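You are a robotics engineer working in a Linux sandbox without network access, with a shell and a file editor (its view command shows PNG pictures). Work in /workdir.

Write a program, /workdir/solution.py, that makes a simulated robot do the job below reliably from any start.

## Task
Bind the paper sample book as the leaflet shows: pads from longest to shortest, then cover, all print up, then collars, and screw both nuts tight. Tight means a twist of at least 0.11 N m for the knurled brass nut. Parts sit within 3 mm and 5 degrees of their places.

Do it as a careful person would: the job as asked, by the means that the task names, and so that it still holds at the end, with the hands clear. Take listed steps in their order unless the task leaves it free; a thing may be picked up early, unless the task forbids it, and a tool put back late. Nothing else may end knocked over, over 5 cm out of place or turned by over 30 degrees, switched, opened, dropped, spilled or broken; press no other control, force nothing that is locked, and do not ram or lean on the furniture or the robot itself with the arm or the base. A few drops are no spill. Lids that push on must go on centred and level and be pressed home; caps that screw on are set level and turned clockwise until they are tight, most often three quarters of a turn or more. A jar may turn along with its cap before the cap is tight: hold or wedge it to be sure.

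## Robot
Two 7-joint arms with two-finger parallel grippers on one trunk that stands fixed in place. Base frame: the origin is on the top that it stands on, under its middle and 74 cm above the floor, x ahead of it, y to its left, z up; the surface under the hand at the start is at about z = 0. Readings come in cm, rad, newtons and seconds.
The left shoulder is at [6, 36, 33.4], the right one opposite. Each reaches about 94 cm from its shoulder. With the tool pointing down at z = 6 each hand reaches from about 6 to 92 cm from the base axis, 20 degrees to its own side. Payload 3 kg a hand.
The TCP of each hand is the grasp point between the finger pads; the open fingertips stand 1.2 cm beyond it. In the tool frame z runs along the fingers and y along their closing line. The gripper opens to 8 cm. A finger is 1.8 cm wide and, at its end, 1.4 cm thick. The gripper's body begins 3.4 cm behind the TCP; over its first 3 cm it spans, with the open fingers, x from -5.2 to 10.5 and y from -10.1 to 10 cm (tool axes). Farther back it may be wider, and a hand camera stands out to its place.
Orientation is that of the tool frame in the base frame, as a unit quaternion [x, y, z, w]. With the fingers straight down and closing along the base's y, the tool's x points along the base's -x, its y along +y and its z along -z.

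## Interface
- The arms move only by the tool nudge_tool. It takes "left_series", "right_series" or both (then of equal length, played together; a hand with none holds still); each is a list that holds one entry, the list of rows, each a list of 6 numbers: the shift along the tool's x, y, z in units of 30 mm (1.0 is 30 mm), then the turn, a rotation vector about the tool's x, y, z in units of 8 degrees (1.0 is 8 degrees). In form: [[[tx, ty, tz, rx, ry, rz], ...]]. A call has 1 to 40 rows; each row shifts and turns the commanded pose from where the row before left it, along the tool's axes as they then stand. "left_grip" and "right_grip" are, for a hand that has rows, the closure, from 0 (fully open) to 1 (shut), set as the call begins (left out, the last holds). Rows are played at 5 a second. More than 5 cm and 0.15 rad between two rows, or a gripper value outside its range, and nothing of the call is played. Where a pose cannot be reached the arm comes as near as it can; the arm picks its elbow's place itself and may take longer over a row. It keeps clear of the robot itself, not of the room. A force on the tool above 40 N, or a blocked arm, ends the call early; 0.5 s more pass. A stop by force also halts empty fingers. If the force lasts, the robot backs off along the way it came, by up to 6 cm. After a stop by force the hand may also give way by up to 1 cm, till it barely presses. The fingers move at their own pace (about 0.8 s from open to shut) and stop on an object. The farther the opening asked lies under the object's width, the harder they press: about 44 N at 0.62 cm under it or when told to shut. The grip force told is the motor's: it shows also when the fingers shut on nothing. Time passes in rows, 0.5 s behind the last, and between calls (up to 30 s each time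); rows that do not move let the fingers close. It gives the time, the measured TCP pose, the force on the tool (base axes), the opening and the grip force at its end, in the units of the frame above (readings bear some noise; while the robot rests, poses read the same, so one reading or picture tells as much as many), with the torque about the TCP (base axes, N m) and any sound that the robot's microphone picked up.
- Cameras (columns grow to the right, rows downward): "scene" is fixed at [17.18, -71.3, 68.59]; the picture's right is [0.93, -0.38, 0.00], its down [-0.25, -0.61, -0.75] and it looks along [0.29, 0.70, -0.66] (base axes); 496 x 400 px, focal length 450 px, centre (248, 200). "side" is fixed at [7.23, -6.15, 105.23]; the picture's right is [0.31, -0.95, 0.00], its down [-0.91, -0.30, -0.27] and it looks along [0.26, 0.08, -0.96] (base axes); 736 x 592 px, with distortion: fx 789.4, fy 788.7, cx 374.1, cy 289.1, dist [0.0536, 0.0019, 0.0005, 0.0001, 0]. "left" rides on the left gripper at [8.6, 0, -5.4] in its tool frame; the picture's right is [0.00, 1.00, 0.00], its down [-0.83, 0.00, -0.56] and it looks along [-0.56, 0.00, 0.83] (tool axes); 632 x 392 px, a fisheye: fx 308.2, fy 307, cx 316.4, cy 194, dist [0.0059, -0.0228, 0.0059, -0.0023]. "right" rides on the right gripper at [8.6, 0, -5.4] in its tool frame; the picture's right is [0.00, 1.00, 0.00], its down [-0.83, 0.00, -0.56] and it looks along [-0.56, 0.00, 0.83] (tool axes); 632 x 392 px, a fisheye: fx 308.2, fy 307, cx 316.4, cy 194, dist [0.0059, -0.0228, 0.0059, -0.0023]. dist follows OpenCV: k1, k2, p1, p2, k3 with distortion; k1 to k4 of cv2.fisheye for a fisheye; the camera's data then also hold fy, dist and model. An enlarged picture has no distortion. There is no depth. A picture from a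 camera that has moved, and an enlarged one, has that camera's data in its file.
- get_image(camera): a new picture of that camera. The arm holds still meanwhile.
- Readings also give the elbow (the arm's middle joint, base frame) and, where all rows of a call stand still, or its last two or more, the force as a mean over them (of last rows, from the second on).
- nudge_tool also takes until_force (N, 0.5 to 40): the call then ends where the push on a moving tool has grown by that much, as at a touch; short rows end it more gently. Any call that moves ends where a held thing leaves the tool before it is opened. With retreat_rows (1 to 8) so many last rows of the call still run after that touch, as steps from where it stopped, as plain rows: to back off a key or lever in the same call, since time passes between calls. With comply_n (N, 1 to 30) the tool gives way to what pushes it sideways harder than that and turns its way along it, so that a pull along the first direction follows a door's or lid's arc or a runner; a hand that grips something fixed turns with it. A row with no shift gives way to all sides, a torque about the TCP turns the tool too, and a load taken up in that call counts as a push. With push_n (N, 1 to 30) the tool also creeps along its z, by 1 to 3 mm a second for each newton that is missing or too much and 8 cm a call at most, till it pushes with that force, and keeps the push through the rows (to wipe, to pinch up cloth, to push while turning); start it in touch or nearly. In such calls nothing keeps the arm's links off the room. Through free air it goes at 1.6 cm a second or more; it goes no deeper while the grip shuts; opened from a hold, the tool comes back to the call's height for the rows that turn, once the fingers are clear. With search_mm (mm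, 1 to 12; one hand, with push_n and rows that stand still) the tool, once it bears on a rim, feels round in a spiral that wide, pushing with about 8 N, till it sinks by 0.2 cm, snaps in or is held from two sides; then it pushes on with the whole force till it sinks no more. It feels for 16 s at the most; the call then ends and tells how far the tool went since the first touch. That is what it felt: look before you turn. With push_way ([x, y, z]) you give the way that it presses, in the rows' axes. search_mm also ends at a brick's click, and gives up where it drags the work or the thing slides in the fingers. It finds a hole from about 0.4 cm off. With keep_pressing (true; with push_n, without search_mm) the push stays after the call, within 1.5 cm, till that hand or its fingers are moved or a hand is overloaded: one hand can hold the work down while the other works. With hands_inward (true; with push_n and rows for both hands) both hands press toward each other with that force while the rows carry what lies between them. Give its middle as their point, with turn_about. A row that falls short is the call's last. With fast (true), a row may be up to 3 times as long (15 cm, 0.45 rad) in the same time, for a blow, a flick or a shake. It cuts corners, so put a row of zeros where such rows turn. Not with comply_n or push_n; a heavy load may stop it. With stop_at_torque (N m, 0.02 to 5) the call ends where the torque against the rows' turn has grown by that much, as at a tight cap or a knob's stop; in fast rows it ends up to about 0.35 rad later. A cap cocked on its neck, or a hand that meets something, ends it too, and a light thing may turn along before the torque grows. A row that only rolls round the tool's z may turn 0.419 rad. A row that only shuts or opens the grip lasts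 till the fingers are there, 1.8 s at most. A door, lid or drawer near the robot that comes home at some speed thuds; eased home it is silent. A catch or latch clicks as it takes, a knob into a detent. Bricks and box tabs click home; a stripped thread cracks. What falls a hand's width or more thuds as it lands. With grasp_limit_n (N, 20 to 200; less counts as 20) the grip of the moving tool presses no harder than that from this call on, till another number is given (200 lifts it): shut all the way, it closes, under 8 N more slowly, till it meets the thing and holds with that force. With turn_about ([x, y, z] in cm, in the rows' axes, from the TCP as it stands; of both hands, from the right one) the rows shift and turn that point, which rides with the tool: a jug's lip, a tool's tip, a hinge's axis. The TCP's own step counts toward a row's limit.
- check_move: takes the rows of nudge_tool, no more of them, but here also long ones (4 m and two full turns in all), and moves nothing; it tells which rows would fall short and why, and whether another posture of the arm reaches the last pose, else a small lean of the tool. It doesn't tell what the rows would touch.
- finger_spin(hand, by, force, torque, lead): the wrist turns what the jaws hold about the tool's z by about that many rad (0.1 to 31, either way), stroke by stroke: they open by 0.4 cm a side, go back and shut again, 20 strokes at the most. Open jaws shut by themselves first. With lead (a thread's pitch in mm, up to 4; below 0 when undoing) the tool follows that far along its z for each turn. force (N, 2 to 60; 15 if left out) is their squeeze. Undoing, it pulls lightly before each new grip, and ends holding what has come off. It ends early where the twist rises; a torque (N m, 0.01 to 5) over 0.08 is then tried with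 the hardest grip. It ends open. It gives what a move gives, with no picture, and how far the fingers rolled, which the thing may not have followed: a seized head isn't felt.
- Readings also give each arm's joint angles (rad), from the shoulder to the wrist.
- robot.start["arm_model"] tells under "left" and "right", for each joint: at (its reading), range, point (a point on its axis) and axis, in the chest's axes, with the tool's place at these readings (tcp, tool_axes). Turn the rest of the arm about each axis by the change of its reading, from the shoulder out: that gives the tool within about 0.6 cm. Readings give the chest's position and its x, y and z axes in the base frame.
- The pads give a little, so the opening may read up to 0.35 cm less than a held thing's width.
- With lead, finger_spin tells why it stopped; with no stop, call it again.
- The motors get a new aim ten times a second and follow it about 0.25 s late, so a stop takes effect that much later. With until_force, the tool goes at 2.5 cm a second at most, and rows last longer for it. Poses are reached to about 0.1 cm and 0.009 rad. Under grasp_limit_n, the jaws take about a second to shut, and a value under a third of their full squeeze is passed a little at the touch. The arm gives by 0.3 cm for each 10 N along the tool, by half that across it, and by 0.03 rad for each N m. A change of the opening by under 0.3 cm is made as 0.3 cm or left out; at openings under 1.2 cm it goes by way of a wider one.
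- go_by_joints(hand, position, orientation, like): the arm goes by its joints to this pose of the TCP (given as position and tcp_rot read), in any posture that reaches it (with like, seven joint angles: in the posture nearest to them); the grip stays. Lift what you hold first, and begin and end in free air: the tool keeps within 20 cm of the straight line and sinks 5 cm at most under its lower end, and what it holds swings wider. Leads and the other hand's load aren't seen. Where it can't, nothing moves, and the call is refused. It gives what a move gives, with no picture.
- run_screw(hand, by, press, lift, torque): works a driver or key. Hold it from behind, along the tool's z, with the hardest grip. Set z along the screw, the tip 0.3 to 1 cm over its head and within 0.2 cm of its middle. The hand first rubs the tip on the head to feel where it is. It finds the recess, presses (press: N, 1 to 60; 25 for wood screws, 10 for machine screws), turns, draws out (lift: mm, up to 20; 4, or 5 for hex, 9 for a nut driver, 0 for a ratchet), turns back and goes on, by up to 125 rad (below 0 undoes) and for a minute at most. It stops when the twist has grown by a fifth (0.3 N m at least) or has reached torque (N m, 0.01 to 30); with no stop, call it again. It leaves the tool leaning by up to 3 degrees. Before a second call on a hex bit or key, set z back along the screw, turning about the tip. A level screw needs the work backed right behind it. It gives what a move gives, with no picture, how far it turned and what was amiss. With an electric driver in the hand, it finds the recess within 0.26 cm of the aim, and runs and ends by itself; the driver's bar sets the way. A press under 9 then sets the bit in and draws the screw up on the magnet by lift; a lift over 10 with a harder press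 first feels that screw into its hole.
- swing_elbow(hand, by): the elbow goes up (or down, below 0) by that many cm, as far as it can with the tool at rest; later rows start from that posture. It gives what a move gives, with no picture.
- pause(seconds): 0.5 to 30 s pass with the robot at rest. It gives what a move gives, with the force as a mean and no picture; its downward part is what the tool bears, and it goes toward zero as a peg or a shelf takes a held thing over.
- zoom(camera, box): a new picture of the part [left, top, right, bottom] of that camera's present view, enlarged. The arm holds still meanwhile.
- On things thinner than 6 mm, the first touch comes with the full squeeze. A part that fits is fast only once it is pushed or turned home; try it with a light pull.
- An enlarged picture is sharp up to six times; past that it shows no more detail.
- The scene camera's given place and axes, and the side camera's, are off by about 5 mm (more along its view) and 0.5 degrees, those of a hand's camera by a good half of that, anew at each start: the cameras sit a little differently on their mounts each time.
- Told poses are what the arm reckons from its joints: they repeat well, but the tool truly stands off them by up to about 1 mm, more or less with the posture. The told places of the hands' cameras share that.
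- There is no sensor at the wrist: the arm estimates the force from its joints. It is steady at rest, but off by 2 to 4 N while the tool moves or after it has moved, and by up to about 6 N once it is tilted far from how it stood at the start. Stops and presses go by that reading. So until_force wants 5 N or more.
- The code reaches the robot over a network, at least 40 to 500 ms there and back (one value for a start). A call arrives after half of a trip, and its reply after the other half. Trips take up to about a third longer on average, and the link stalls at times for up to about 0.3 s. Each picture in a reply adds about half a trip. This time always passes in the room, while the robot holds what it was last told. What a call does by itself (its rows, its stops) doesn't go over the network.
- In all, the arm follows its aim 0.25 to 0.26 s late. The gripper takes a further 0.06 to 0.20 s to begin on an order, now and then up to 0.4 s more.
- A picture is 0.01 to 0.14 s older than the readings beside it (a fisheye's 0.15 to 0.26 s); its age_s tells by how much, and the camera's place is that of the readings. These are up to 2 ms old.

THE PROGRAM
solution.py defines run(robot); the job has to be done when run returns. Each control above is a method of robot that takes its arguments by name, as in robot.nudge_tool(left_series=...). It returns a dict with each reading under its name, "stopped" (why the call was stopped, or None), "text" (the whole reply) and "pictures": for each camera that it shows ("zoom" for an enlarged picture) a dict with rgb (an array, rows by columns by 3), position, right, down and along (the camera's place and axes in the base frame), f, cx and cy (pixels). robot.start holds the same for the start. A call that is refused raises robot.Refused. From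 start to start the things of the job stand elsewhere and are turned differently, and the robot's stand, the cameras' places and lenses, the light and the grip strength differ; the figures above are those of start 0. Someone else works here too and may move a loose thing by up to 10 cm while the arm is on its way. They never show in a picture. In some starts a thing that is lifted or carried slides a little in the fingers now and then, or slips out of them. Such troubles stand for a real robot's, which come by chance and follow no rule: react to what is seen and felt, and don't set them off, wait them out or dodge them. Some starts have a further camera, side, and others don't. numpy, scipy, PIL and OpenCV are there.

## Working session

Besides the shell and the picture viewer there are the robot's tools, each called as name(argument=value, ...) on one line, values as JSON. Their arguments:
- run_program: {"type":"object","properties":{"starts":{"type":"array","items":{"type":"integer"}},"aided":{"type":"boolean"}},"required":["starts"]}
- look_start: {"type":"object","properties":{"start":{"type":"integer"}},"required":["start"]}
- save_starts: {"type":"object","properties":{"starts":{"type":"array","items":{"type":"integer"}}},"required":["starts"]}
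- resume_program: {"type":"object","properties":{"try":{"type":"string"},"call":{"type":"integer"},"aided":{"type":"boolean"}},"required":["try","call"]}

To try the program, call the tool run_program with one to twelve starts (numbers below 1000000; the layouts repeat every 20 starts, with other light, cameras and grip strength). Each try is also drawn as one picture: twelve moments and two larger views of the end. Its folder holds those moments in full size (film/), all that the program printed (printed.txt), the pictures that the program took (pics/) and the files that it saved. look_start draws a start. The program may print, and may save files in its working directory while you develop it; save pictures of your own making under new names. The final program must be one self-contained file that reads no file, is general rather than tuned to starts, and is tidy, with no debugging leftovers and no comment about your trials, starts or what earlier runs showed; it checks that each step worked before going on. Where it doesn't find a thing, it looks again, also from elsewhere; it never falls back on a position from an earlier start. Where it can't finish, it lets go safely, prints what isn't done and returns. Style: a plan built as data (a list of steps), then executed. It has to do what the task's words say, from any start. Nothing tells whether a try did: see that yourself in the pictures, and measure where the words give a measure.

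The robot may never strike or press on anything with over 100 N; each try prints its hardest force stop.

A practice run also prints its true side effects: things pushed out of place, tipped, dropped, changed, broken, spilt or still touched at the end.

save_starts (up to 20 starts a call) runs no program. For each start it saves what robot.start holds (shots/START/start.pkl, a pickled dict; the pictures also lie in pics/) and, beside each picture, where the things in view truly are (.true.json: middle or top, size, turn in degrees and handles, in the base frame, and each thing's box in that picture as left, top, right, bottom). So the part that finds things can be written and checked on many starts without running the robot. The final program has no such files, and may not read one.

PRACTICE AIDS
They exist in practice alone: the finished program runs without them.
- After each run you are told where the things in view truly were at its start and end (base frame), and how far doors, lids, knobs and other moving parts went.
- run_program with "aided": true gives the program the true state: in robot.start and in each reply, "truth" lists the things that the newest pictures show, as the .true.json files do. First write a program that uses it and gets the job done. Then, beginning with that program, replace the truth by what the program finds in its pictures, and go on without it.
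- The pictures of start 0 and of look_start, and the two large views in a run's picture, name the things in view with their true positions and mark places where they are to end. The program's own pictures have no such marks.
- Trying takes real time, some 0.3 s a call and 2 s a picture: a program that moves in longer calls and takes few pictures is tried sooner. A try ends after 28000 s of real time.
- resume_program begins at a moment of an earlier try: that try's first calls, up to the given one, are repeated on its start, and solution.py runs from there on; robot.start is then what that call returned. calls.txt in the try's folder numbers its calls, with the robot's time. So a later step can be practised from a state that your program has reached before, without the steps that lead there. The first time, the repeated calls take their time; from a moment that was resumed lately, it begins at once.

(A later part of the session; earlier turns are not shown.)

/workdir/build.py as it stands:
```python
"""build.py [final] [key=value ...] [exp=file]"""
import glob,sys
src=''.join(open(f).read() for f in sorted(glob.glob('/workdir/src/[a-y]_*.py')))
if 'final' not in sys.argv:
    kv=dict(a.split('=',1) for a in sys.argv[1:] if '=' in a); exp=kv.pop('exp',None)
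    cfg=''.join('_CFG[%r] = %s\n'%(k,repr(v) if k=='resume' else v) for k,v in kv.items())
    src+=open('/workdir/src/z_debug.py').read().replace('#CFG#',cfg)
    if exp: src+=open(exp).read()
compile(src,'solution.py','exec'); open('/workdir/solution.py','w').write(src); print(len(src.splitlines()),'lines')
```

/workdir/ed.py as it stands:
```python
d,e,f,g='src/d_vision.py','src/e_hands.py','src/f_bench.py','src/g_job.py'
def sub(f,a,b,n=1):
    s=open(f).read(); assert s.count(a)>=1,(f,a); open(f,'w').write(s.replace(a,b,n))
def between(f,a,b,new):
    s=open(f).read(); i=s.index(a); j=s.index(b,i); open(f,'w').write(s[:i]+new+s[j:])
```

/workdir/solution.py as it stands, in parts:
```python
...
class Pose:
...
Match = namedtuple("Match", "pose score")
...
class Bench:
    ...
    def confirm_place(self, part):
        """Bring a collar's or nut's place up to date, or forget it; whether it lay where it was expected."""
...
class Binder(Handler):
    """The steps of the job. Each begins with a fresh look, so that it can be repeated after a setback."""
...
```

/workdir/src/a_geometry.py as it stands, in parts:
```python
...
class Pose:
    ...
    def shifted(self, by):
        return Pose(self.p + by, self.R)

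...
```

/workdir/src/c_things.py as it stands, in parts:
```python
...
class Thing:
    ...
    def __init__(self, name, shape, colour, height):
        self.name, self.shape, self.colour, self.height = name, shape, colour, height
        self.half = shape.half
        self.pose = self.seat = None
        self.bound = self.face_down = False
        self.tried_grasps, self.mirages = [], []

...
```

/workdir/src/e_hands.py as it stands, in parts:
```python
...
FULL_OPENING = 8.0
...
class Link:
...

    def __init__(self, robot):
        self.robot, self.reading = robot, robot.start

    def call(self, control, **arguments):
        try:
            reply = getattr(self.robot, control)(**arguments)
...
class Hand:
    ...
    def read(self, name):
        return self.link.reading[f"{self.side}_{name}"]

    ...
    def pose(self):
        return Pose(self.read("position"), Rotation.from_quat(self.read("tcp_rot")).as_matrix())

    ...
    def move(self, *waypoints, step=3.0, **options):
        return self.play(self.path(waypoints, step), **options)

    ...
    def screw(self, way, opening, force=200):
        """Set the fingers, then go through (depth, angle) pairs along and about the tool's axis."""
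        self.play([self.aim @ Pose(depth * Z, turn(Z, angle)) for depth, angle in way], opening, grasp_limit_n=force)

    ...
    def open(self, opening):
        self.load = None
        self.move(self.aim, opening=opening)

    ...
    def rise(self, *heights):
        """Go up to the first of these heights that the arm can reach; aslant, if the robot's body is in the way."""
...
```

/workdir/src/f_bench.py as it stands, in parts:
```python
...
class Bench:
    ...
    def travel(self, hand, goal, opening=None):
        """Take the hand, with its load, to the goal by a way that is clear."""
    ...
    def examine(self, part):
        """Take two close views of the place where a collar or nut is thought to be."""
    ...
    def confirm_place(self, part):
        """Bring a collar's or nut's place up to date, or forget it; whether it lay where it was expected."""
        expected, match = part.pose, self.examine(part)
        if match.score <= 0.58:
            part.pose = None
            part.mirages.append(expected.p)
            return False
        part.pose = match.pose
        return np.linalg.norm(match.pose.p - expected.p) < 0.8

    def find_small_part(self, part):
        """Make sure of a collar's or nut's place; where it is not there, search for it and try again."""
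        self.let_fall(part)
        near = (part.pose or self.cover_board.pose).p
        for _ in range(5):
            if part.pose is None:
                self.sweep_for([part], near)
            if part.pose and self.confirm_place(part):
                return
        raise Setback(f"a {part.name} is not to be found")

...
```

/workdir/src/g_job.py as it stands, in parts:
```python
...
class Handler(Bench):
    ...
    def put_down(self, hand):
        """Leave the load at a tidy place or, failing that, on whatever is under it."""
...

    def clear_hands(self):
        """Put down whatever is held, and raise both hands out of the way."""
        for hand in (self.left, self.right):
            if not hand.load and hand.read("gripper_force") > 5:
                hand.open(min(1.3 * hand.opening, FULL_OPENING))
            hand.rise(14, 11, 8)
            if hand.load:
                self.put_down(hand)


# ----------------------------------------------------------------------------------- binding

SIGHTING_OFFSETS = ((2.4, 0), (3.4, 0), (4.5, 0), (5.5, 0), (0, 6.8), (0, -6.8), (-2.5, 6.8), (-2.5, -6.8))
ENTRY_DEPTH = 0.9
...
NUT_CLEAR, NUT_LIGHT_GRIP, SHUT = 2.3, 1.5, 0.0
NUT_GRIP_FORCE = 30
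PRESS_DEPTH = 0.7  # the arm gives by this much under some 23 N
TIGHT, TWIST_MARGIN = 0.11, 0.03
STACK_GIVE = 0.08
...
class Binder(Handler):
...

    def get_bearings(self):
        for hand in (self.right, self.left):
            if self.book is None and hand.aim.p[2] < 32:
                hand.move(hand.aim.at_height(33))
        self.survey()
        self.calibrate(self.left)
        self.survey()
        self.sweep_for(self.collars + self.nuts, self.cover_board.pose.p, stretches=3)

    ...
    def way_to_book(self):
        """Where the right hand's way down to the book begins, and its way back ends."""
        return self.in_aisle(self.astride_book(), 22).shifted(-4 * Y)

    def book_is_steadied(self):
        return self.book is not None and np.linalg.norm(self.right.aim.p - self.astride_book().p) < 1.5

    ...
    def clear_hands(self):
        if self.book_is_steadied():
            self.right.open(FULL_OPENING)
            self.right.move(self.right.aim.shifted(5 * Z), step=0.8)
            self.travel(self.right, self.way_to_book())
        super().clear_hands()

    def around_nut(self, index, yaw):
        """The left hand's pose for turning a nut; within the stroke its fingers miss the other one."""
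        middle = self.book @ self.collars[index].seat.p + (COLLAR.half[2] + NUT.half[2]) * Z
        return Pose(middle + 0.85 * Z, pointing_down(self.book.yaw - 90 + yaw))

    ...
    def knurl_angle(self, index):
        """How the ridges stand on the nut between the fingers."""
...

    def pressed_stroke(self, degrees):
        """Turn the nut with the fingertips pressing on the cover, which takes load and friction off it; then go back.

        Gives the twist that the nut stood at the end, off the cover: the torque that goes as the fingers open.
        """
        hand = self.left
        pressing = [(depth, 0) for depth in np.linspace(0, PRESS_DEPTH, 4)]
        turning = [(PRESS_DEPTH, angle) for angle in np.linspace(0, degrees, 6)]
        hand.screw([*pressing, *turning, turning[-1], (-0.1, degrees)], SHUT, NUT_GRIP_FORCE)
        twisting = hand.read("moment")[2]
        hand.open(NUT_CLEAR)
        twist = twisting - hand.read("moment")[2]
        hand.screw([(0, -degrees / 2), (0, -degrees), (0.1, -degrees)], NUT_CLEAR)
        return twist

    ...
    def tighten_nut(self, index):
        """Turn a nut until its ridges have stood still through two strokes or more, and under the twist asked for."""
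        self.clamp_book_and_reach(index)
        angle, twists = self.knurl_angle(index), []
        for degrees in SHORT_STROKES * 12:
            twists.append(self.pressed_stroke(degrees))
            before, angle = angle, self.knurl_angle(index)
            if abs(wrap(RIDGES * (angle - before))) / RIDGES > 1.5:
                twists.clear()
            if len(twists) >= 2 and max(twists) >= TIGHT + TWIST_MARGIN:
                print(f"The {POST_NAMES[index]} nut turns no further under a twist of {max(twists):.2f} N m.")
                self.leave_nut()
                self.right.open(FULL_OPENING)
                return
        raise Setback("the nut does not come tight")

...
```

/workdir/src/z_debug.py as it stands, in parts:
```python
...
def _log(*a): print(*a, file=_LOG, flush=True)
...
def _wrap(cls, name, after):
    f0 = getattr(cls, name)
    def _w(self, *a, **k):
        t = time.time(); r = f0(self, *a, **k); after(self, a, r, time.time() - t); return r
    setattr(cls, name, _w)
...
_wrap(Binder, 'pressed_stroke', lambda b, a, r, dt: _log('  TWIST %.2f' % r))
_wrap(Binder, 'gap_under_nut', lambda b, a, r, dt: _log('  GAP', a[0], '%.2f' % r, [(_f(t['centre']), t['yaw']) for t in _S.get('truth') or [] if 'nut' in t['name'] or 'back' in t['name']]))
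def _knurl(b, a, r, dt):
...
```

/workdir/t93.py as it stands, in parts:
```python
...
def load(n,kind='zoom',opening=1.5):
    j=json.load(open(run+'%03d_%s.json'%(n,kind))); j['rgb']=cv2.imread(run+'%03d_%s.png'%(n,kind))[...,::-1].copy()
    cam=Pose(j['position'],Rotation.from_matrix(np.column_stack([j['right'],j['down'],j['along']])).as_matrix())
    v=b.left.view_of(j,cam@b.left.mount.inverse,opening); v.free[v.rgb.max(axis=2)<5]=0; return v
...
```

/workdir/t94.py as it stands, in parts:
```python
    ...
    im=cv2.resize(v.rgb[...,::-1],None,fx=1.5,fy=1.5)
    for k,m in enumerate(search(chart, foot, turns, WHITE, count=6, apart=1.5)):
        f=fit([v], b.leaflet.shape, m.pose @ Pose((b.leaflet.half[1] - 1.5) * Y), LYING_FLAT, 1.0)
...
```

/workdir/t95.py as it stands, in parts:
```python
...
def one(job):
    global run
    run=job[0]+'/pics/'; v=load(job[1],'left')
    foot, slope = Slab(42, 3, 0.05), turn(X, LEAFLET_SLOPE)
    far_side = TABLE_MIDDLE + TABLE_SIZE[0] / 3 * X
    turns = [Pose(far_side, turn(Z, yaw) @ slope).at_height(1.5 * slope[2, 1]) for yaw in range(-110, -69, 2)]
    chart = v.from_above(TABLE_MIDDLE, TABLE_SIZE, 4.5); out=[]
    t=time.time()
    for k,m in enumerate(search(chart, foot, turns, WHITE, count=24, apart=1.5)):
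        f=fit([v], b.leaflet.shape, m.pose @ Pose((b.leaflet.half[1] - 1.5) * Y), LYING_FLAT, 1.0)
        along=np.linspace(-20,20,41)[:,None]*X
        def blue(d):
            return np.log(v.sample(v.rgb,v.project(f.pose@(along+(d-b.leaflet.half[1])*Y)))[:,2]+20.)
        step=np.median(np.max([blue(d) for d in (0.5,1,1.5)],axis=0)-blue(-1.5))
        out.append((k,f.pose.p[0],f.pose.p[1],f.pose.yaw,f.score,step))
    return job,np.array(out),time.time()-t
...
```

```bash
cd /workdir; cp -r src src_bak057; cat > p58.py <<'EOF'
from ed import *
sub(f,'count=6, apart=1.5','count=24, apart=1.5')
between(f,'        expected, match = part.pose, self.examine(part)','    def find_small_part','''        expected, match = part.pose, None
        try:
            match = self.examine(part)
        finally:
            part.pose = match.pose if match and match.score > 0.58 else None
            if part.pose is None:
                part.mirages.append(expected.p)
        return part.pose is not None and np.linalg.norm(part.pose.p - expected.p) < 0.8

''')
between(g,'    def clear_hands(self):\n        """Put down whatever is held','\n\n# ----------------------------------------------------------------------------------- binding','''    def clear_hand(self, hand):
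        """Raise the hand out of the way, and put down whatever it holds."""
        if not hand.load and hand.read("gripper_force") > 5:
            hand.move(hand.aim.shifted(0.2 * Z), opening=min(1.3 * hand.opening, FULL_OPENING))
        hand.rise(14, 11, 8)
        if hand.load:
            self.put_down(hand)
''')
between(g,'    def clear_hands(self):\n        if self.book_is_steadied','    def around_nut','''    def clear_hands(self):
        self.clear_hand(self.left)
        if self.book_is_steadied():
            self.right.open(FULL_OPENING)
            self.right.move(self.right.aim.shifted(5 * Z), step=0.8)
            self.travel(self.right, self.way_to_book())
        self.clear_hand(self.right)

''')
sub(g,'''NUT_GRIP_FORCE = 30
PRESS_DEPTH = 0.7  # the arm gives by this much under some 23 N
''','''NUT_GRIP_FORCE, PRESS_FORCE = 30, 28
STIFFEST = 85  # N per cm; how much the arm gives depends on its posture
''')
sub(g,'''    def get_bearings(self):''','''    def __init__(self, robot):
        super().__init__(robot)
        self.press_force = PRESS_FORCE

    def get_bearings(self):''')
between(g,'    def pressed_stroke','        twisting = hand.read','''    def depth_of_press(self):
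        """How much lower the left hand has to aim for its fingertips to press on the cover with the force wanted."""
        hand, depth = self.left, 0.0
        while hand.read("force")[2] < self.press_force - 2 and depth < 1.0:
            step = (self.press_force - hand.read("force")[2]) / STIFFEST
            hand.screw([(step, 0)] * 3, NUT_CLEAR)
            depth += step
        hand.screw([(-depth, 0)], NUT_CLEAR)
        return depth

    def pressed_stroke(self, depth, degrees):
        """Turn the nut with the fingertips pressing on the cover, which takes load and friction off it; then go back.

        Gives the twist that the nut stood at the end, off the cover: the torque that goes as the fingers open.
        """
        hand = self.left
        pressing = [(lower, 0) for lower in np.linspace(0, depth, 4)]
        turning = [(depth, angle) for angle in np.linspace(0, degrees, 6)]
        try:
            hand.screw([*pressing, *turning, turning[-1], (-0.1, degrees)], SHUT, NUT_GRIP_FORCE)
        except Setback:
            self.press_force *= 0.85
            raise
''')
sub(g,'''        angle, twists = self.knurl_angle(index), []
''','''        depth, angle, twists = self.depth_of_press(), self.knurl_angle(index), []
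''')
sub(g,'self.pressed_stroke(degrees))','self.pressed_stroke(depth, degrees))')
sub('src/z_debug.py',"_wrap(Binder, 'gap_under_nut'","_wrap(Binder, 'depth_of_press', lambda b, a, r, dt: _log('  DEPTH %.2f for %.0f N' % (r, b.press_force)))\n_wrap(Binder, 'gap_under_nut'")
EOF
python3 p58.py; diff -r src_bak057 src; awk 'length>120{print FILENAME": "FNR}' src/[a-y]_*.py; grep -n "class Match\|^Match" -A3 src/*.py | head; grep -n "doubt" -A4 src/c_things.py; grep -n "pressed_stroke\|clamp_book" runs/056_*/log.txt | head -24 | cut -c1-170
```

```text
diff -r src_bak057/f_bench.py src/f_bench.py
194c194
<             feet = search(chart, foot, turns, WHITE, count=6, apart=1.5)
---
>             feet = search(chart, foot, turns, WHITE, count=24, apart=1.5)
361,367c361,368
<         expected, match = part.pose, self.examine(part)
<         if match.score <= 0.58:
<             part.pose = None
<             part.mirages.append(expected.p)
<             return False
<         part.pose = match.pose
<         return np.linalg.norm(match.pose.p - expected.p) < 0.8
---
>         expected, match = part.pose, None
>         try:
>             match = self.examine(part)
>         finally:
>             part.pose = match.pose if match and match.score > 0.58 else None
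>             if part.pose is None:
>                 part.mirages.append(expected.p)
>         return part.pose is not None and np.linalg.norm(part.pose.p - expected.p) < 0.8
diff -r src_bak057/g_job.py src/g_job.py
304,311c304,310
<     def clear_hands(self):
<         """Put down whatever is held, and raise both hands out of the way."""
<         for hand in (self.left, self.right):
<             if not hand.load and hand.read("gripper_force") > 5:
<                 hand.open(min(1.3 * hand.opening, FULL_OPENING))
<             hand.rise(14, 11, 8)
<             if hand.load:
<                 self.put_down(hand)
---
>     def clear_hand(self, hand):
>         """Raise the hand out of the way, and put down whatever it holds."""
>         if not hand.load and hand.read("gripper_force") > 5:
>             hand.move(hand.aim.shifted(0.2 * Z), opening=min(1.3 * hand.opening, FULL_OPENING))
>         hand.rise(14, 11, 8)
>         if hand.load:
>             self.put_down(hand)
321,322c320,321
< NUT_GRIP_FORCE = 30
< PRESS_DEPTH = 0.7  # the arm gives by this much under some 23 N
---
> NUT_GRIP_FORCE, PRESS_FORCE = 30, 28
> STIFFEST = 85  # N per cm; how much the arm gives depends on its posture
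330a330,333
>     def __init__(self, robot):
>         super().__init__(robot)
>         self.press_force = PRESS_FORCE
> 
520a524
>         self.clear_hand(self.left)
525c529
<         super().clear_hands()
---
>         self.clear_hand(self.right)
586c590,600
<     def pressed_stroke(self, degrees):
---
>     def depth_of_press(self):
>         """How much lower the left hand has to aim for its fingertips to press on the cover with the force wanted."""
>         hand, depth = self.left, 0.0
>         while hand.read("force")[2] < self.press_force - 2 and depth < 1.0:
>             step = (self.press_force - hand.read("force")[2]) / STIFFEST
>             hand.screw([(step, 0)] * 3, NUT_CLEAR)
>             depth += step
>         hand.screw([(-depth, 0)], NUT_CLEAR)
>         return depth
> 
>     def pressed_stroke(self, depth, degrees):
592,594c606,612
<         pressing = [(depth, 0) for depth in np.linspace(0, PRESS_DEPTH, 4)]
<         turning = [(PRESS_DEPTH, angle) for angle in np.linspace(0, degrees, 6)]
<         hand.screw([*pressing, *turning, turning[-1], (-0.1, degrees)], SHUT, NUT_GRIP_FORCE)
---
>         pressing = [(lower, 0) for lower in np.linspace(0, depth, 4)]
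>         turning = [(depth, angle) for angle in np.linspace(0, degrees, 6)]
>         try:
>             hand.screw([*pressing, *turning, turning[-1], (-0.1, degrees)], SHUT, NUT_GRIP_FORCE)
>         except Setback:
>             self.press_force *= 0.85
>             raise
617c635
<         angle, twists = self.knurl_angle(index), []
---
>         depth, angle, twists = self.depth_of_press(), self.knurl_angle(index), []
619c637
<             twists.append(self.pressed_stroke(degrees))
---
>             twists.append(self.pressed_stroke(depth, degrees))
diff -r src_bak057/z_debug.py src/z_debug.py
88a89
> _wrap(Binder, 'depth_of_press', lambda b, a, r, dt: _log('  DEPTH %.2f for %.0f N' % (r, b.press_force)))
src/d_vision.py:3:Match = namedtuple("Match", "pose score")
src/d_vision.py-4-
src/d_vision.py-5-FIXED = 1e-3
src/d_vision.py-6-LOOSE = (1, 1, 1, 12, 12, 6)
73:    def doubt(self, pose):
74-        """Grows with each time that it was sought at this place in vain."""
75-        return 0.15 * sum(np.linalg.norm(pose.p - p) < self.half[1] + 0.3 for p in self.mirages)
76-
77-    def lean(self, R):
2:  #773 l travel<hover_over_nut<clamp_book_and_reach t1233.8 r-0 [28.03 6.13 11.77] y48 p-0 o2.27/0 F[-0 -1 -1] M[0.23 0.03 -0.10]    [0.45 -0.05 0.50 2.82 0.05 0.36 1.7
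3:  #774 r close<clamp_book_and_reach<tighten_nut t1235.6 r11 [29.41 -11.49 2.09] y89 p-25 o5.57/20 F[-2 -1 2] M[0.04 -0.14 -0.10]    
6:  #778 l settle<reach_for_nut<clamp_book_and_reach t1238.3 r35 [27.96 6.07 10.46] y49 p-0 o2.27/0 F[-2 -0 -0] M[0.05 -0.20 -0.05]    
7:  #779 l feel<reach_for_nut<clamp_book_and_reach t1240.8 r56 [27.95 6.09 8.26] y49 p-0 o2.27/0 F[-1 0 -1] M[0.01 -0.12 0.02]    
8:  #780 l feel<clamp_book_and_reach<tighten_nut t1244.3 r87 [27.99 6.06 7.00] y49 p-0 o2.27/0 F[-0 -1 1] M[0.04 0.03 -0.07] STOP stopped in row 14 (left hand): the force
9:  #781 l feel<clamp_book_and_reach<tighten_nut t1245.5 r100 [27.99 6.06 7.00] y49 p-0 o2.27/0 F[-0 -1 0] M[0.06 -0.02 -0.08] STOP stopped in row 3 (left hand): the forc
12:  #783 l screw<pressed_stroke<tighten_nut t1249.4 r145 [27.99 6.10 7.00] y14 p-0 o1.79/20 F[-1 -2 -1] M[-0.12 -0.29 0.08]    
13:  #784 l open<pressed_stroke<tighten_nut t1250.7 r156 [27.98 6.13 7.07] y14 p-0 o2.30/0 F[-3 -1 -1] M[0.09 -0.24 -0.03]    
14:  #785 l screw<pressed_stroke<tighten_nut t1252.0 r167 [27.99 6.09 6.99] y49 p-0 o2.29/0 F[-2 0 2] M[-0.03 -0.22 -0.05]    
18:  #787 l screw<pressed_stroke<tighten_nut t1256.4 r215 [28.01 6.06 7.07] y9 p-0 o1.79/20 F[-1 -3 -1] M[0.28 -0.12 -0.10]    
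19:  #788 l open<pressed_stroke<tighten_nut t1258.3 r226 [28.05 6.04 7.09] y9 p0 o2.30/0 F[-2 -0 1] M[0.07 -0.12 -0.06]    
20:  #789 l screw<pressed_stroke<tighten_nut t1259.6 r234 [28.02 6.12 7.01] y49 p0 o2.30/0 F[-0 -2 -3] M[0.24 0.14 0.03]    
24:  #791 l screw<pressed_stroke<tighten_nut t1264.0 r270 [27.95 6.09 7.12] y14 p-0 o1.79/20 F[1 -3 -1] M[0.32 0.03 0.04]    
25:  #792 l open<pressed_stroke<tighten_nut t1265.9 r284 [27.96 6.09 7.11] y14 p0 o2.29/0 F[-2 0 -1] M[0.10 -0.11 -0.03]    
26:  #793 l screw<pressed_stroke<tighten_nut t1267.2 r295 [27.99 6.09 7.01] y49 p0 o2.29/0 F[-1 -1 0] M[0.01 -0.03 -0.09]    
30:  #795 l screw<pressed_stroke<tighten_nut t1270.8 r330 [27.99 6.13 6.98] y9 p-0 o1.79/20 F[-1 -1 -1] M[-0.20 -0.26 0.03]    
31:  #796 l open<pressed_stroke<tighten_nut t1272.5 r343 [27.97 6.13 7.08] y8 p-0 o2.30/0 F[-0 0 -2] M[-0.08 -0.08 0.03]    
32:  #797 l screw<pressed_stroke<tighten_nut t1273.8 r354 [28.00 6.12 7.00] y49 p-0 o2.30/0 F[-2 -0 0] M[0.13 -0.10 -0.03]    
36:  #799 l screw<pressed_stroke<tighten_nut t1277.7 r388 [28.05 6.16 7.03] y14 p-0 o1.74/20 F[2 0 -1] M[0.06 -0.16 0.25]    
37:  #800 l open<pressed_stroke<tighten_nut t1279.2 r400 [27.97 6.11 7.09] y13 p-0 o2.26/0 F[-2 0 -2] M[-0.02 -0.20 -0.10]    
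38:  #801 l screw<pressed_stroke<tighten_nut t1280.5 r410 [27.95 6.10 6.99] y49 p-0 o2.26/0 F[-2 -2 -0] M[0.13 -0.06 -0.07]    
42:  #803 l screw<pressed_stroke<tighten_nut t1284.2 r443 [28.10 6.19 7.01] y9 p-0 o1.76/20 F[3 2 0] M[-0.16 -0.04 0.22]    
43:  #804 l open<pressed_stroke<tighten_nut t1285.5 r452 [28.00 6.13 7.11] y9 p-0 o2.26/0 F[-1 0 2] M[0.01 0.06 -0.02]    
44:  #805 l screw<pressed_stroke<tighten_nut t1286.7 r465 [28.01 6.08 7.01] y49 p-0 o2.26/0 F[-1 -0 0] M[-0.08 -0.16 -0.02]    
```

```bash
cd /workdir; cat > p58b.py <<'EOF'
from ed import *
between(f,'        expected, match = part.pose, None','    def find_small_part','''        try:
            match = self.examine(part)
        except Setback:
            part.forget_place()
            raise
        if match.score <= 0.58:
            part.forget_place()
            return False
        expected, part.pose = part.pose, match.pose
        return np.linalg.norm(part.pose.p - expected.p) < 0.8

''')
sub('src/c_things.py','    def doubt(self, pose):','''    def forget_place(self):
        self.mirages.append(self.pose.p)
        self.pose = None

    def doubt(self, pose):''')
sub(g,'and depth < 1.0:','and depth < 0.65:')
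EOF
python3 p58b.py; python3 build.py pics=False; cat > t96.py <<'EOF'
import numpy as np, importlib.util, os
os.makedirs('/tmp/t96',exist_ok=True); os.chdir('/tmp/t96')
spec=importlib.util.spec_from_file_location('s','/workdir/solution.py'); S=importlib.util.module_from_spec(spec); spec.loader.exec_module(S)
class H:
    def __init__(s,k,gap): s.k,s.d,s.gap=k,0,gap; s.n=0
    def read(s,n): return [0,0,max(0,s.d-s.gap)*s.k]
    def screw(s,way,o,f=200): s.d+=way[-1][0]; s.n+=1
    def open(s,o): pass
for k in (33,46,60,70,85,100):
    for gap in (0,0.1):
        b=object.__new__(S.Binder); b.press_force=28; b.left=H(k,gap); d=b.depth_of_press(); print(k,gap,round(d,2),round((d-gap)*k,1),b.left.n,round(b.left.d,3)); b.pressed_stroke(d,35)
import pickle,glob
p=sorted(glob.glob('/workdir/shots/*/start.pkl'))[0]
class R: start=pickle.load(open(p,'rb'))
b=S.Binder(R()); print(b.press_force)
c=b.collars[0]; c.pose=S.Pose((30,0,1))
b.examine=lambda part: S.Match(S.Pose((30.1,0,1)),0.9); print(b.confirm_place(c), c.pose.p)
b.examine=lambda part: S.Match(S.Pose((30.1,0,1)),0.2); print(b.confirm_place(c), c.pose, c.mirages)
EOF
python3 t96.py
```

```text
2158 lines
33 0 0.65 21.6 4 0.0
33 0.1 0.72 20.4 4 0.0
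46 0 0.58 26.8 5 0.0
46 0.1 0.67 26.3 5 0.0
60 0 0.45 27.3 4 0.0
60 0.1 0.55 26.8 4 0.0
70 0 0.39 27.1 3 0.0
70 0.1 0.49 27.6 4 0.0
85 0 0.33 28.0 2 0.0
85 0.1 0.43 28.0 3 0.0
100 0 0.33 32.9 2 0.0
100 0.1 0.39 28.9 3 0.0
28
True [30.1  0.   1. ]
False None [array([30.1,  0. ,  1. ])]
```

run_program(starts=[233,234,237,246,239,231])

```text
start 233: the program ran to its end; ended at 1451 s after 935 calls; force stops 1, the hardest at 40 N; side effects: none; picture: runs/058_start233/film.png
truly, at the start (base frame, cm): back board with posts middle [29.5, 2.0, 3.9], turned -90.0 degrees; purple paper pad middle [32.2, 30.5, 1.9], turned -90.0 degrees; blue paper pad middle [40.8, -26.5, 1.9], turned -90.0 degrees; green paper pad middle [23.6, -26.5, 1.9], turned -90.0 degrees; yellow paper pad middle [49.4, 30.5, 1.9], turned -90.0 degrees; orange paper pad middle [49.4, -26.5, 1.9], turned -90.0 degrees; red paper pad middle [23.6, 30.5, 1.9], turned -90.0 degrees; pink paper pad middle [40.8, 30.5, 1.9], turned -90.0 degrees; white paper pad middle [32.2, -26.5, 1.9], turned -90.0 degrees; front cover middle [44.0, 10.5, 1.8], turned -90.0 degrees; steel collar middle [49.6, -6.6, 0.4], turned 74.0 degrees; steel collar middle [39.5, -3.6, 0.4], turned -174.0 degrees; knurled brass nut middle [45.1, -13.1, 0.7], turned 0.0 degrees; knurled brass nut middle [38.2, 1.1, 0.7], turned 60.0 degrees; sample book leaflet middle [62.6, 2.0, 13.3], turned -90.0 degrees; left pad board middle [36.5, 30.5, 0.8], turned -90.0 degrees
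truly, at the end (base frame, cm): back board with posts middle [29.5, 2.0, 3.9], turned -92.0 degrees; purple paper pad middle [29.5, 2.2, 1.0], turned -92.0 degrees; blue paper pad middle [29.5, 2.9, 1.6], turned -92.0 degrees; green paper pad middle [29.5, 3.6, 2.2], turned -92.0 degrees; yellow paper pad middle [29.6, 4.3, 2.8], turned -92.0 degrees; orange paper pad middle [29.6, 5.1, 3.3], turned -92.0 degrees; red paper pad middle [29.6, 5.7, 3.9], turned -92.0 degrees; pink paper pad middle [29.6, 6.4, 4.5], turned -92.0 degrees; white paper pad middle [29.6, 7.1, 5.1], turned -92.0 degrees; front cover middle [29.7, 7.8, 5.6], turned -93.0 degrees; steel collar middle [28.0, 10.9, 6.1], turned 28.0 degrees; steel collar middle [31.6, 10.8, 6.1], turned 146.0 degrees; knurled brass nut middle [28.0, 10.9, 7.2], turned -161.0 degrees; knurled brass nut middle [31.6, 10.8, 7.2], turned -161.0 degrees; teal t-shirt middle [43.4, -58.0, 3.0], its own corners (two of the hem, then the upper outer ends) [[35.6, -55.9, 0.2], [42.2, -60.9, 0.5], [42.1, -66.6, 0.1], [37.8, -49.1, 0.1]], the middle of its top edge [53.2, -60.5, 0.9], 18% lying open
tighten the first nut: the left hand did not get through: stopped in row 6 (left hand): the force on the tool passed its limit at 40 N (the readings are from after the stop); the commanded pose is now the measured one
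The first nut turns no further under a twist of 0.37 N m.
The second nut turns no further under a twist of 0.38 N m.
The first nut turns no further under a twist of 0.59 N m.
The second nut turns no further under a twist of 0.31 N m.
The book is bound and both nuts are tight.

start 234: the program ran to its end; ended at 1519 s after 1077 calls; force stops 2, the hardest at 42 N; side effects: none; picture: runs/058_start234/film.png
truly, at the start (base frame, cm): back board with posts middle [29.5, 2.0, 3.9], turned -90.0 degrees; purple paper pad middle [32.2, 30.5, 1.9], turned -90.0 degrees; blue paper pad middle [40.8, -26.5, 1.9], turned -90.0 degrees; green paper pad middle [23.6, -26.5, 1.9], turned -90.0 degrees; yellow paper pad middle [49.4, 30.5, 1.9], turned -90.0 degrees; orange paper pad middle [49.4, -26.5, 1.9], turned -90.0 degrees; red paper pad middle [23.6, 30.5, 1.9], turned -90.0 degrees; pink paper pad middle [40.8, 30.5, 1.9], turned -90.0 degrees; white paper pad middle [32.2, -26.5, 1.9], turned -90.0 degrees; front cover middle [44.0, 10.5, 1.8], turned -90.0 degrees; steel collar middle [49.5, 2.8, 0.4], turned -174.0 degrees; steel collar middle [39.7, -0.2, 0.8], turned 72.0 degrees; knurled brass nut middle [39.2, -6.2, 0.7], turned -18.0 degrees; knurled brass nut middle [49.1, -6.2, 0.7], turned 131.0 degrees; sample book leaflet middle [62.6, 2.0, 13.3], turned -90.0 degrees; left pad board middle [36.5, 30.5, 0.8], turned -90.0 degrees
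truly, at the end (base frame, cm): back board with posts middle [29.3, 2.1, 3.9], turned -94.0 degrees; purple paper pad middle [29.3, 2.3, 1.0], turned -94.0 degrees; blue paper pad middle [29.3, 3.0, 1.6], turned -94.0 degrees; green paper pad middle [29.3, 3.7, 2.2], turned -94.0 degrees; yellow paper pad middle [29.4, 4.3, 2.8], turned -94.0 degrees; orange paper pad middle [29.4, 5.1, 3.4], turned -94.0 degrees; red paper pad middle [29.4, 5.8, 3.9], turned -94.0 degrees; pink paper pad middle [29.6, 6.5, 4.5], turned -93.0 degrees; white paper pad middle [29.6, 7.2, 5.1], turned -93.0 degrees; front cover middle [29.6, 7.9, 5.6], turned -94.0 degrees; steel collar middle [28.0, 11.0, 6.1], turned 142.0 degrees; steel collar middle [31.6, 10.8, 6.1], turned 25.0 degrees; knurled brass nut middle [28.0, 11.0, 7.2], turned -175.0 degrees; knurled brass nut middle [31.6, 10.7, 7.2], turned -152.0 degrees; teal t-shirt middle [43.4, -58.0, 3.0], its own corners (two of the hem, then the upper outer ends) [[35.6, -55.9, 0.2], [42.2, -60.9, 0.5], [42.1, -66.6, 0.1], [37.8, -49.1, 0.1]], the middle of its top edge [53.2, -60.5, 0.9], 18% lying open
put on the second nut: the nut slipped out of the fingers
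tighten the first nut: the left hand did not get through: stopped in row 7 (left hand): the force on the tool passed its limit at 42 N (the readings are from after the stop); the commanded pose is now the measured one
The first nut turns no further under a twist of 0.30 N m.
tighten the second nut: the left hand did not get through: stopped in row 11 (left hand): the force on the tool passed its limit at 42 N (the readings are from after the stop); the commanded pose is now the measured one
The second nut turns no further under a twist of 0.23 N m.
The first nut turns no further under a twist of 0.27 N m.
The second nut turns no further under a twist of 0.29 N m.
The book is bound and both nuts are tight.

start 237: the program ran to its end; ended at 1337 s after 939 calls; force stops 1, the hardest at 41 N; side effects: none; picture: runs/058_start237/film.png
truly, at the start (base frame, cm): back board with posts middle [29.5, 2.0, 3.9], turned -90.0 degrees; purple paper pad middle [32.2, 30.5, 1.9], turned -90.0 degrees; blue paper pad middle [40.8, -26.5, 1.9], turned -90.0 degrees; green paper pad middle [23.6, -26.5, 1.9], turned -90.0 degrees; yellow paper pad middle [49.4, 30.5, 1.9], turned -90.0 degrees; orange paper pad middle [49.4, -26.5, 1.9], turned -90.0 degrees; red paper pad middle [23.6, 30.5, 1.9], turned -90.0 degrees; pink paper pad middle [40.8, 30.5, 1.9], turned -90.0 degrees; white paper pad middle [32.2, -26.5, 1.9], turned -90.0 degrees; front cover middle [44.0, 10.5, 1.8], turned -90.0 degrees; steel collar middle [42.0, -12.1, 0.8], turned -154.0 degrees; steel collar middle [38.4, -13.1, 0.4], turned 39.0 degrees; knurled brass nut middle [40.4, 3.7, 1.5], turned 45.0 degrees; knurled brass nut middle [49.4, 15.8, 0.7], turned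 157.0 degrees; sample book leaflet middle [62.6, 2.0, 13.3], turned -90.0 degrees; left pad board middle [36.5, 30.5, 0.8], turned -90.0 degrees
truly, at the end (base frame, cm): back board with posts middle [29.3, 2.1, 3.9], turned -91.0 degrees; purple paper pad middle [29.4, 2.3, 1.0], turned -91.0 degrees; blue paper pad middle [29.4, 3.0, 1.6], turned -91.0 degrees; green paper pad middle [29.4, 3.7, 2.2], turned -91.0 degrees; yellow paper pad middle [29.4, 4.4, 2.8], turned -91.0 degrees; orange paper pad middle [29.4, 5.1, 3.3], turned -91.0 degrees; red paper pad middle [29.4, 5.8, 3.9], turned -91.0 degrees; pink paper pad middle [29.4, 6.5, 4.5], turned -91.0 degrees; white paper pad middle [29.4, 7.2, 5.1], turned -90.0 degrees; front cover middle [29.4, 7.9, 5.6], turned -91.0 degrees; steel collar middle [31.2, 10.9, 6.1], turned -109.0 degrees; steel collar middle [27.6, 11.0, 6.1], turned 70.0 degrees; knurled brass nut middle [27.6, 10.9, 7.2], turned -98.0 degrees; knurled brass nut middle [31.2, 10.9, 7.2], turned -38.0 degrees; teal t-shirt middle [43.4, -58.0, 3.0], its own corners (two of the hem, then the upper outer ends) [[35.6, -55.9, 0.2], [42.2, -60.9, 0.5], [42.1, -66.6, 0.1], [37.8, -49.1, 0.1]], the middle of its top edge [53.2, -60.5, 0.9], 18% lying open
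tighten the first nut: the left hand did not get through: stopped in row 12 (left hand): the force on the tool passed its limit at 41 N (the readings are from after the stop); the commanded pose is now the measured one
The first nut turns no further under a twist of 0.19 N m.
The second nut turns no further under a twist of 0.24 N m.
The first nut turns no further under a twist of 0.25 N m.
The second nut turns no further under a twist of 0.20 N m.
The book is bound and both nuts are tight.

start 246: the program ran to its end; ended at 1598 s after 989 calls; force stops 14, the hardest at 52 N; side effects: none; picture: runs/058_start246/film.png
truly, at the start (base frame, cm): back board with posts middle [29.5, 7.0, 3.9], turned -90.0 degrees; purple paper pad middle [31.4, 34.1, 1.9], turned -89.0 degrees; blue paper pad middle [41.1, -22.7, 1.9], turned -89.0 degrees; green paper pad middle [23.9, -23.0, 1.9], turned -89.0 degrees; yellow paper pad middle [48.6, 34.5, 1.9], turned -89.0 degrees; orange paper pad middle [49.7, -22.5, 1.9], turned -89.0 degrees; red paper pad middle [22.8, 34.0, 1.9], turned -89.0 degrees; pink paper pad middle [40.0, 34.3, 1.9], turned -89.0 degrees; white paper pad middle [32.5, -22.8, 1.9], turned -89.0 degrees; front cover middle [44.0, 15.5, 1.8], turned -90.0 degrees; steel collar middle [39.2, -7.9, 0.4], turned 150.0 degrees; steel collar middle [49.5, 13.6, 0.4], turned -99.0 degrees; knurled brass nut middle [49.5, 19.5, 0.7], turned 167.0 degrees; knurled brass nut middle [38.9, 2.9, 0.7], turned 19.0 degrees; sample book leaflet middle [62.4, 6.2, 13.3], turned -89.0 degrees; left pad board middle [35.7, 34.2, 0.8], turned -89.0 degrees
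truly, at the end (base frame, cm): back board with posts middle [29.7, 6.6, 3.9], turned -91.0 degrees; purple paper pad middle [29.7, 6.8, 1.0], turned -91.0 degrees; blue paper pad middle [29.7, 7.5, 1.6], turned -91.0 degrees; green paper pad middle [29.7, 8.2, 2.2], turned -91.0 degrees; yellow paper pad middle [29.7, 8.9, 2.8], turned -91.0 degrees; orange paper pad middle [29.7, 9.6, 3.4], turned -91.0 degrees; red paper pad middle [29.8, 10.2, 4.0], turned -90.0 degrees; pink paper pad middle [29.8, 11.0, 4.6], turned -91.0 degrees; white paper pad middle [29.7, 11.6, 5.2], turned -90.0 degrees; front cover middle [29.8, 12.4, 5.6], turned -90.0 degrees; steel collar middle [31.6, 15.3, 6.1], turned 88.0 degrees; steel collar middle [27.9, 15.4, 6.1], turned -142.0 degrees; knurled brass nut middle [28.0, 15.4, 7.3], turned 136.0 degrees; knurled brass nut middle [31.6, 15.4, 7.3], turned -12.0 degrees; teal t-shirt middle [43.4, -53.0, 3.0], its own corners (two of the hem, then the upper outer ends) [[35.6, -50.9, 0.2], [42.2, -55.9, 0.5], [42.1, -61.6, 0.1], [37.8, -44.1, 0.1]], the middle of its top edge [53.2, -55.5, 0.9], 18% lying open
tighten the first nut: the left hand did not get through: stopped in row 5 (left hand): the force on the tool passed its limit at 46 N (the readings are from after the stop); the commanded pose is now the measured one
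tighten the first nut: the left hand did not get through: stopped in row 1 (left hand): the force on the tool passed its limit at 40 N (the readings are from after the stop); the commanded pose is now the measured one
tighten the first nut: the left hand did not get through: stopped in row 2 (left hand): the force on the tool passed its limit at 43 N (the readings are from after the stop); the commanded pose is now the measured one
tighten the first nut: the left hand did not get through: stopped in row 4 (left hand): the force on the tool passed its limit at 52 N (the readings are from after the stop); the commanded pose is now the measured one
tighten the first nut: the left hand did not get through: stopped in row 3 (left hand): the force on the tool passed its limit at 45 N (the readings are from after the stop); the commanded pose is now the measured one
tighten the first nut: the left hand did not get through: stopped in row 4 (left hand): the force on the tool passed its limit at 48 N (the readings are from after the stop); the commanded pose is now the measured one
tighten the first nut: the left hand did not get through: stopped in row 3 (left hand): the force on the tool passed its limit at 44 N (the readings are from after the stop); the commanded pose is now the measured one
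tighten the first nut: the left hand did not get through: stopped in row 4 (left hand): the force on the tool passed its limit at 48 N (the readings are from after the stop); the commanded pose is now the measured one
Not done: tighten the first nut; tighten the second nut; retighten the first nut; retighten the second nut

start 239: the program ran to its end; ended at 1720 s after 1093 calls; force stops 0; side effects: none; picture: runs/058_start239/film.png
truly, at the start (base frame, cm): back board with posts middle [29.5, -3.0, 3.9], turned -90.0 degrees; purple paper pad middle [32.3, 23.7, 1.9], turned -90.0 degrees; blue paper pad middle [40.9, -33.3, 1.9], turned -90.0 degrees; green paper pad middle [23.7, -33.3, 1.9], turned -90.0 degrees; yellow paper pad middle [49.6, 23.7, 1.9], turned -90.0 degrees; orange paper pad middle [49.5, -33.3, 1.9], turned -90.0 degrees; red paper pad middle [23.7, 23.7, 1.9], turned -90.0 degrees; pink paper pad middle [41.0, 23.7, 1.9], turned -90.0 degrees; white paper pad middle [32.3, -33.3, 1.9], turned -90.0 degrees; front cover middle [44.0, 5.5, 1.8], turned -90.0 degrees; steel collar middle [39.5, -4.0, 0.4], turned 79.0 degrees; steel collar middle [49.4, -1.9, 0.4], turned -123.0 degrees; knurled brass nut middle [38.4, -11.2, 0.9], turned 82.0 degrees; knurled brass nut middle [49.2, -17.8, 0.7], turned -65.0 degrees; sample book leaflet middle [62.7, -4.8, 13.3], turned -90.0 degrees; right pad board middle [36.6, -33.3, 0.8], turned -90.0 degrees
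truly, at the end (base frame, cm): back board with posts middle [29.8, -2.9, 3.9], turned -91.0 degrees; purple paper pad middle [29.8, -2.7, 1.0], turned -91.0 degrees; blue paper pad middle [29.8, -2.0, 1.6], turned -91.0 degrees; green paper pad middle [29.9, -1.3, 2.2], turned -91.0 degrees; yellow paper pad middle [29.9, -0.6, 2.8], turned -91.0 degrees; orange paper pad middle [29.9, 0.1, 3.3], turned -91.0 degrees; red paper pad middle [29.9, 0.8, 3.9], turned -91.0 degrees; pink paper pad middle [30.0, 1.5, 4.5], turned -91.0 degrees; white paper pad middle [29.9, 2.2, 5.1], turned -91.0 degrees; front cover middle [29.9, 2.9, 5.6], turned -92.0 degrees; steel collar middle [31.8, 5.9, 6.1], turned 30.0 degrees; steel collar middle [28.2, 6.0, 6.1], turned -163.0 degrees; knurled brass nut middle [31.8, 5.9, 7.2], turned -145.0 degrees; knurled brass nut middle [28.2, 5.9, 7.2], turned 147.0 degrees; teal t-shirt middle [43.3, -63.0, 3.0], its own corners (two of the hem, then the upper outer ends) [[35.6, -60.9, 0.2], [42.2, -65.9, 0.5], [42.1, -71.6, 0.1], [37.8, -54.1, 0.1]], the middle of its top edge [53.2, -65.5, 0.9], 18% lying open
put on the white pad: the white pad slipped out of the fingers
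put on the second nut: the nut slipped out of the fingers
The first nut turns no further under a twist of 0.41 N m.
The second nut turns no further under a twist of 0.17 N m.
The first nut turns no further under a twist of 0.35 N m.
The second nut turns no further under a twist of 0.20 N m.
The book is bound and both nuts are tight.

start 231: the program ran to its end; ended at 1221 s after 904 calls; force stops 0; side effects: none; picture: runs/058_start231/film.png
truly, at the start (base frame, cm): back board with posts middle [29.5, -3.0, 3.9], turned -90.0 degrees; purple paper pad middle [32.2, 25.5, 1.9], turned -90.0 degrees; blue paper pad middle [40.8, -31.5, 1.9], turned -90.0 degrees; green paper pad middle [23.6, -31.5, 1.9], turned -90.0 degrees; yellow paper pad middle [49.4, 25.5, 1.9], turned -90.0 degrees; orange paper pad middle [49.4, -31.5, 1.9], turned -90.0 degrees; red paper pad middle [23.6, 25.5, 1.9], turned -90.0 degrees; pink paper pad middle [40.8, 25.5, 1.9], turned -90.0 degrees; white paper pad middle [32.2, -31.5, 1.9], turned -90.0 degrees; front cover middle [44.0, 5.5, 1.8], turned -90.0 degrees; steel collar middle [49.9, -16.9, 0.4], turned 30.0 degrees; steel collar middle [45.4, -8.5, 1.2], turned -56.0 degrees; knurled brass nut middle [49.6, 6.4, 0.7], turned -151.0 degrees; knurled brass nut middle [39.3, -6.1, 0.7], turned -85.0 degrees; sample book leaflet middle [62.6, -3.0, 13.3], turned -90.0 degrees; right pad board middle [36.5, -31.5, 0.8], turned -90.0 degrees
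truly, at the end (base frame, cm): back board with posts middle [29.6, -3.0, 3.9], turned -92.0 degrees; purple paper pad middle [29.7, -2.9, 1.0], turned -92.0 degrees; blue paper pad middle [29.7, -2.2, 1.6], turned -92.0 degrees; green paper pad middle [29.7, -1.5, 2.2], turned -92.0 degrees; yellow paper pad middle [29.7, -0.8, 2.8], turned -92.0 degrees; orange paper pad middle [29.7, 0.0, 3.3], turned -92.0 degrees; red paper pad middle [29.8, 0.6, 3.9], turned -92.0 degrees; pink paper pad middle [29.8, 1.3, 4.5], turned -92.0 degrees; white paper pad middle [29.8, 2.0, 5.1], turned -92.0 degrees; front cover middle [29.8, 2.7, 5.6], turned -92.0 degrees; steel collar middle [31.7, 5.7, 6.1], turned -18.0 degrees; steel collar middle [28.1, 5.8, 6.1], turned -109.0 degrees; knurled brass nut middle [28.1, 5.8, 7.2], turned 58.0 degrees; knurled brass nut middle [31.7, 5.7, 7.2], turned 63.0 degrees; teal t-shirt middle [43.3, -63.0, 3.0], its own corners (two of the hem, then the upper outer ends) [[35.6, -60.9, 0.2], [42.2, -65.9, 0.5], [42.1, -71.6, 0.1], [37.8, -54.1, 0.1]], the middle of its top edge [53.2, -65.5, 0.9], 18% lying open
The first nut turns no further under a twist of 0.34 N m.
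The second nut turns no further under a twist of 0.31 N m.
The first nut turns no further under a twist of 0.43 N m.
The second nut turns no further under a twist of 0.33 N m.
The book is bound and both nuts are tight.
```

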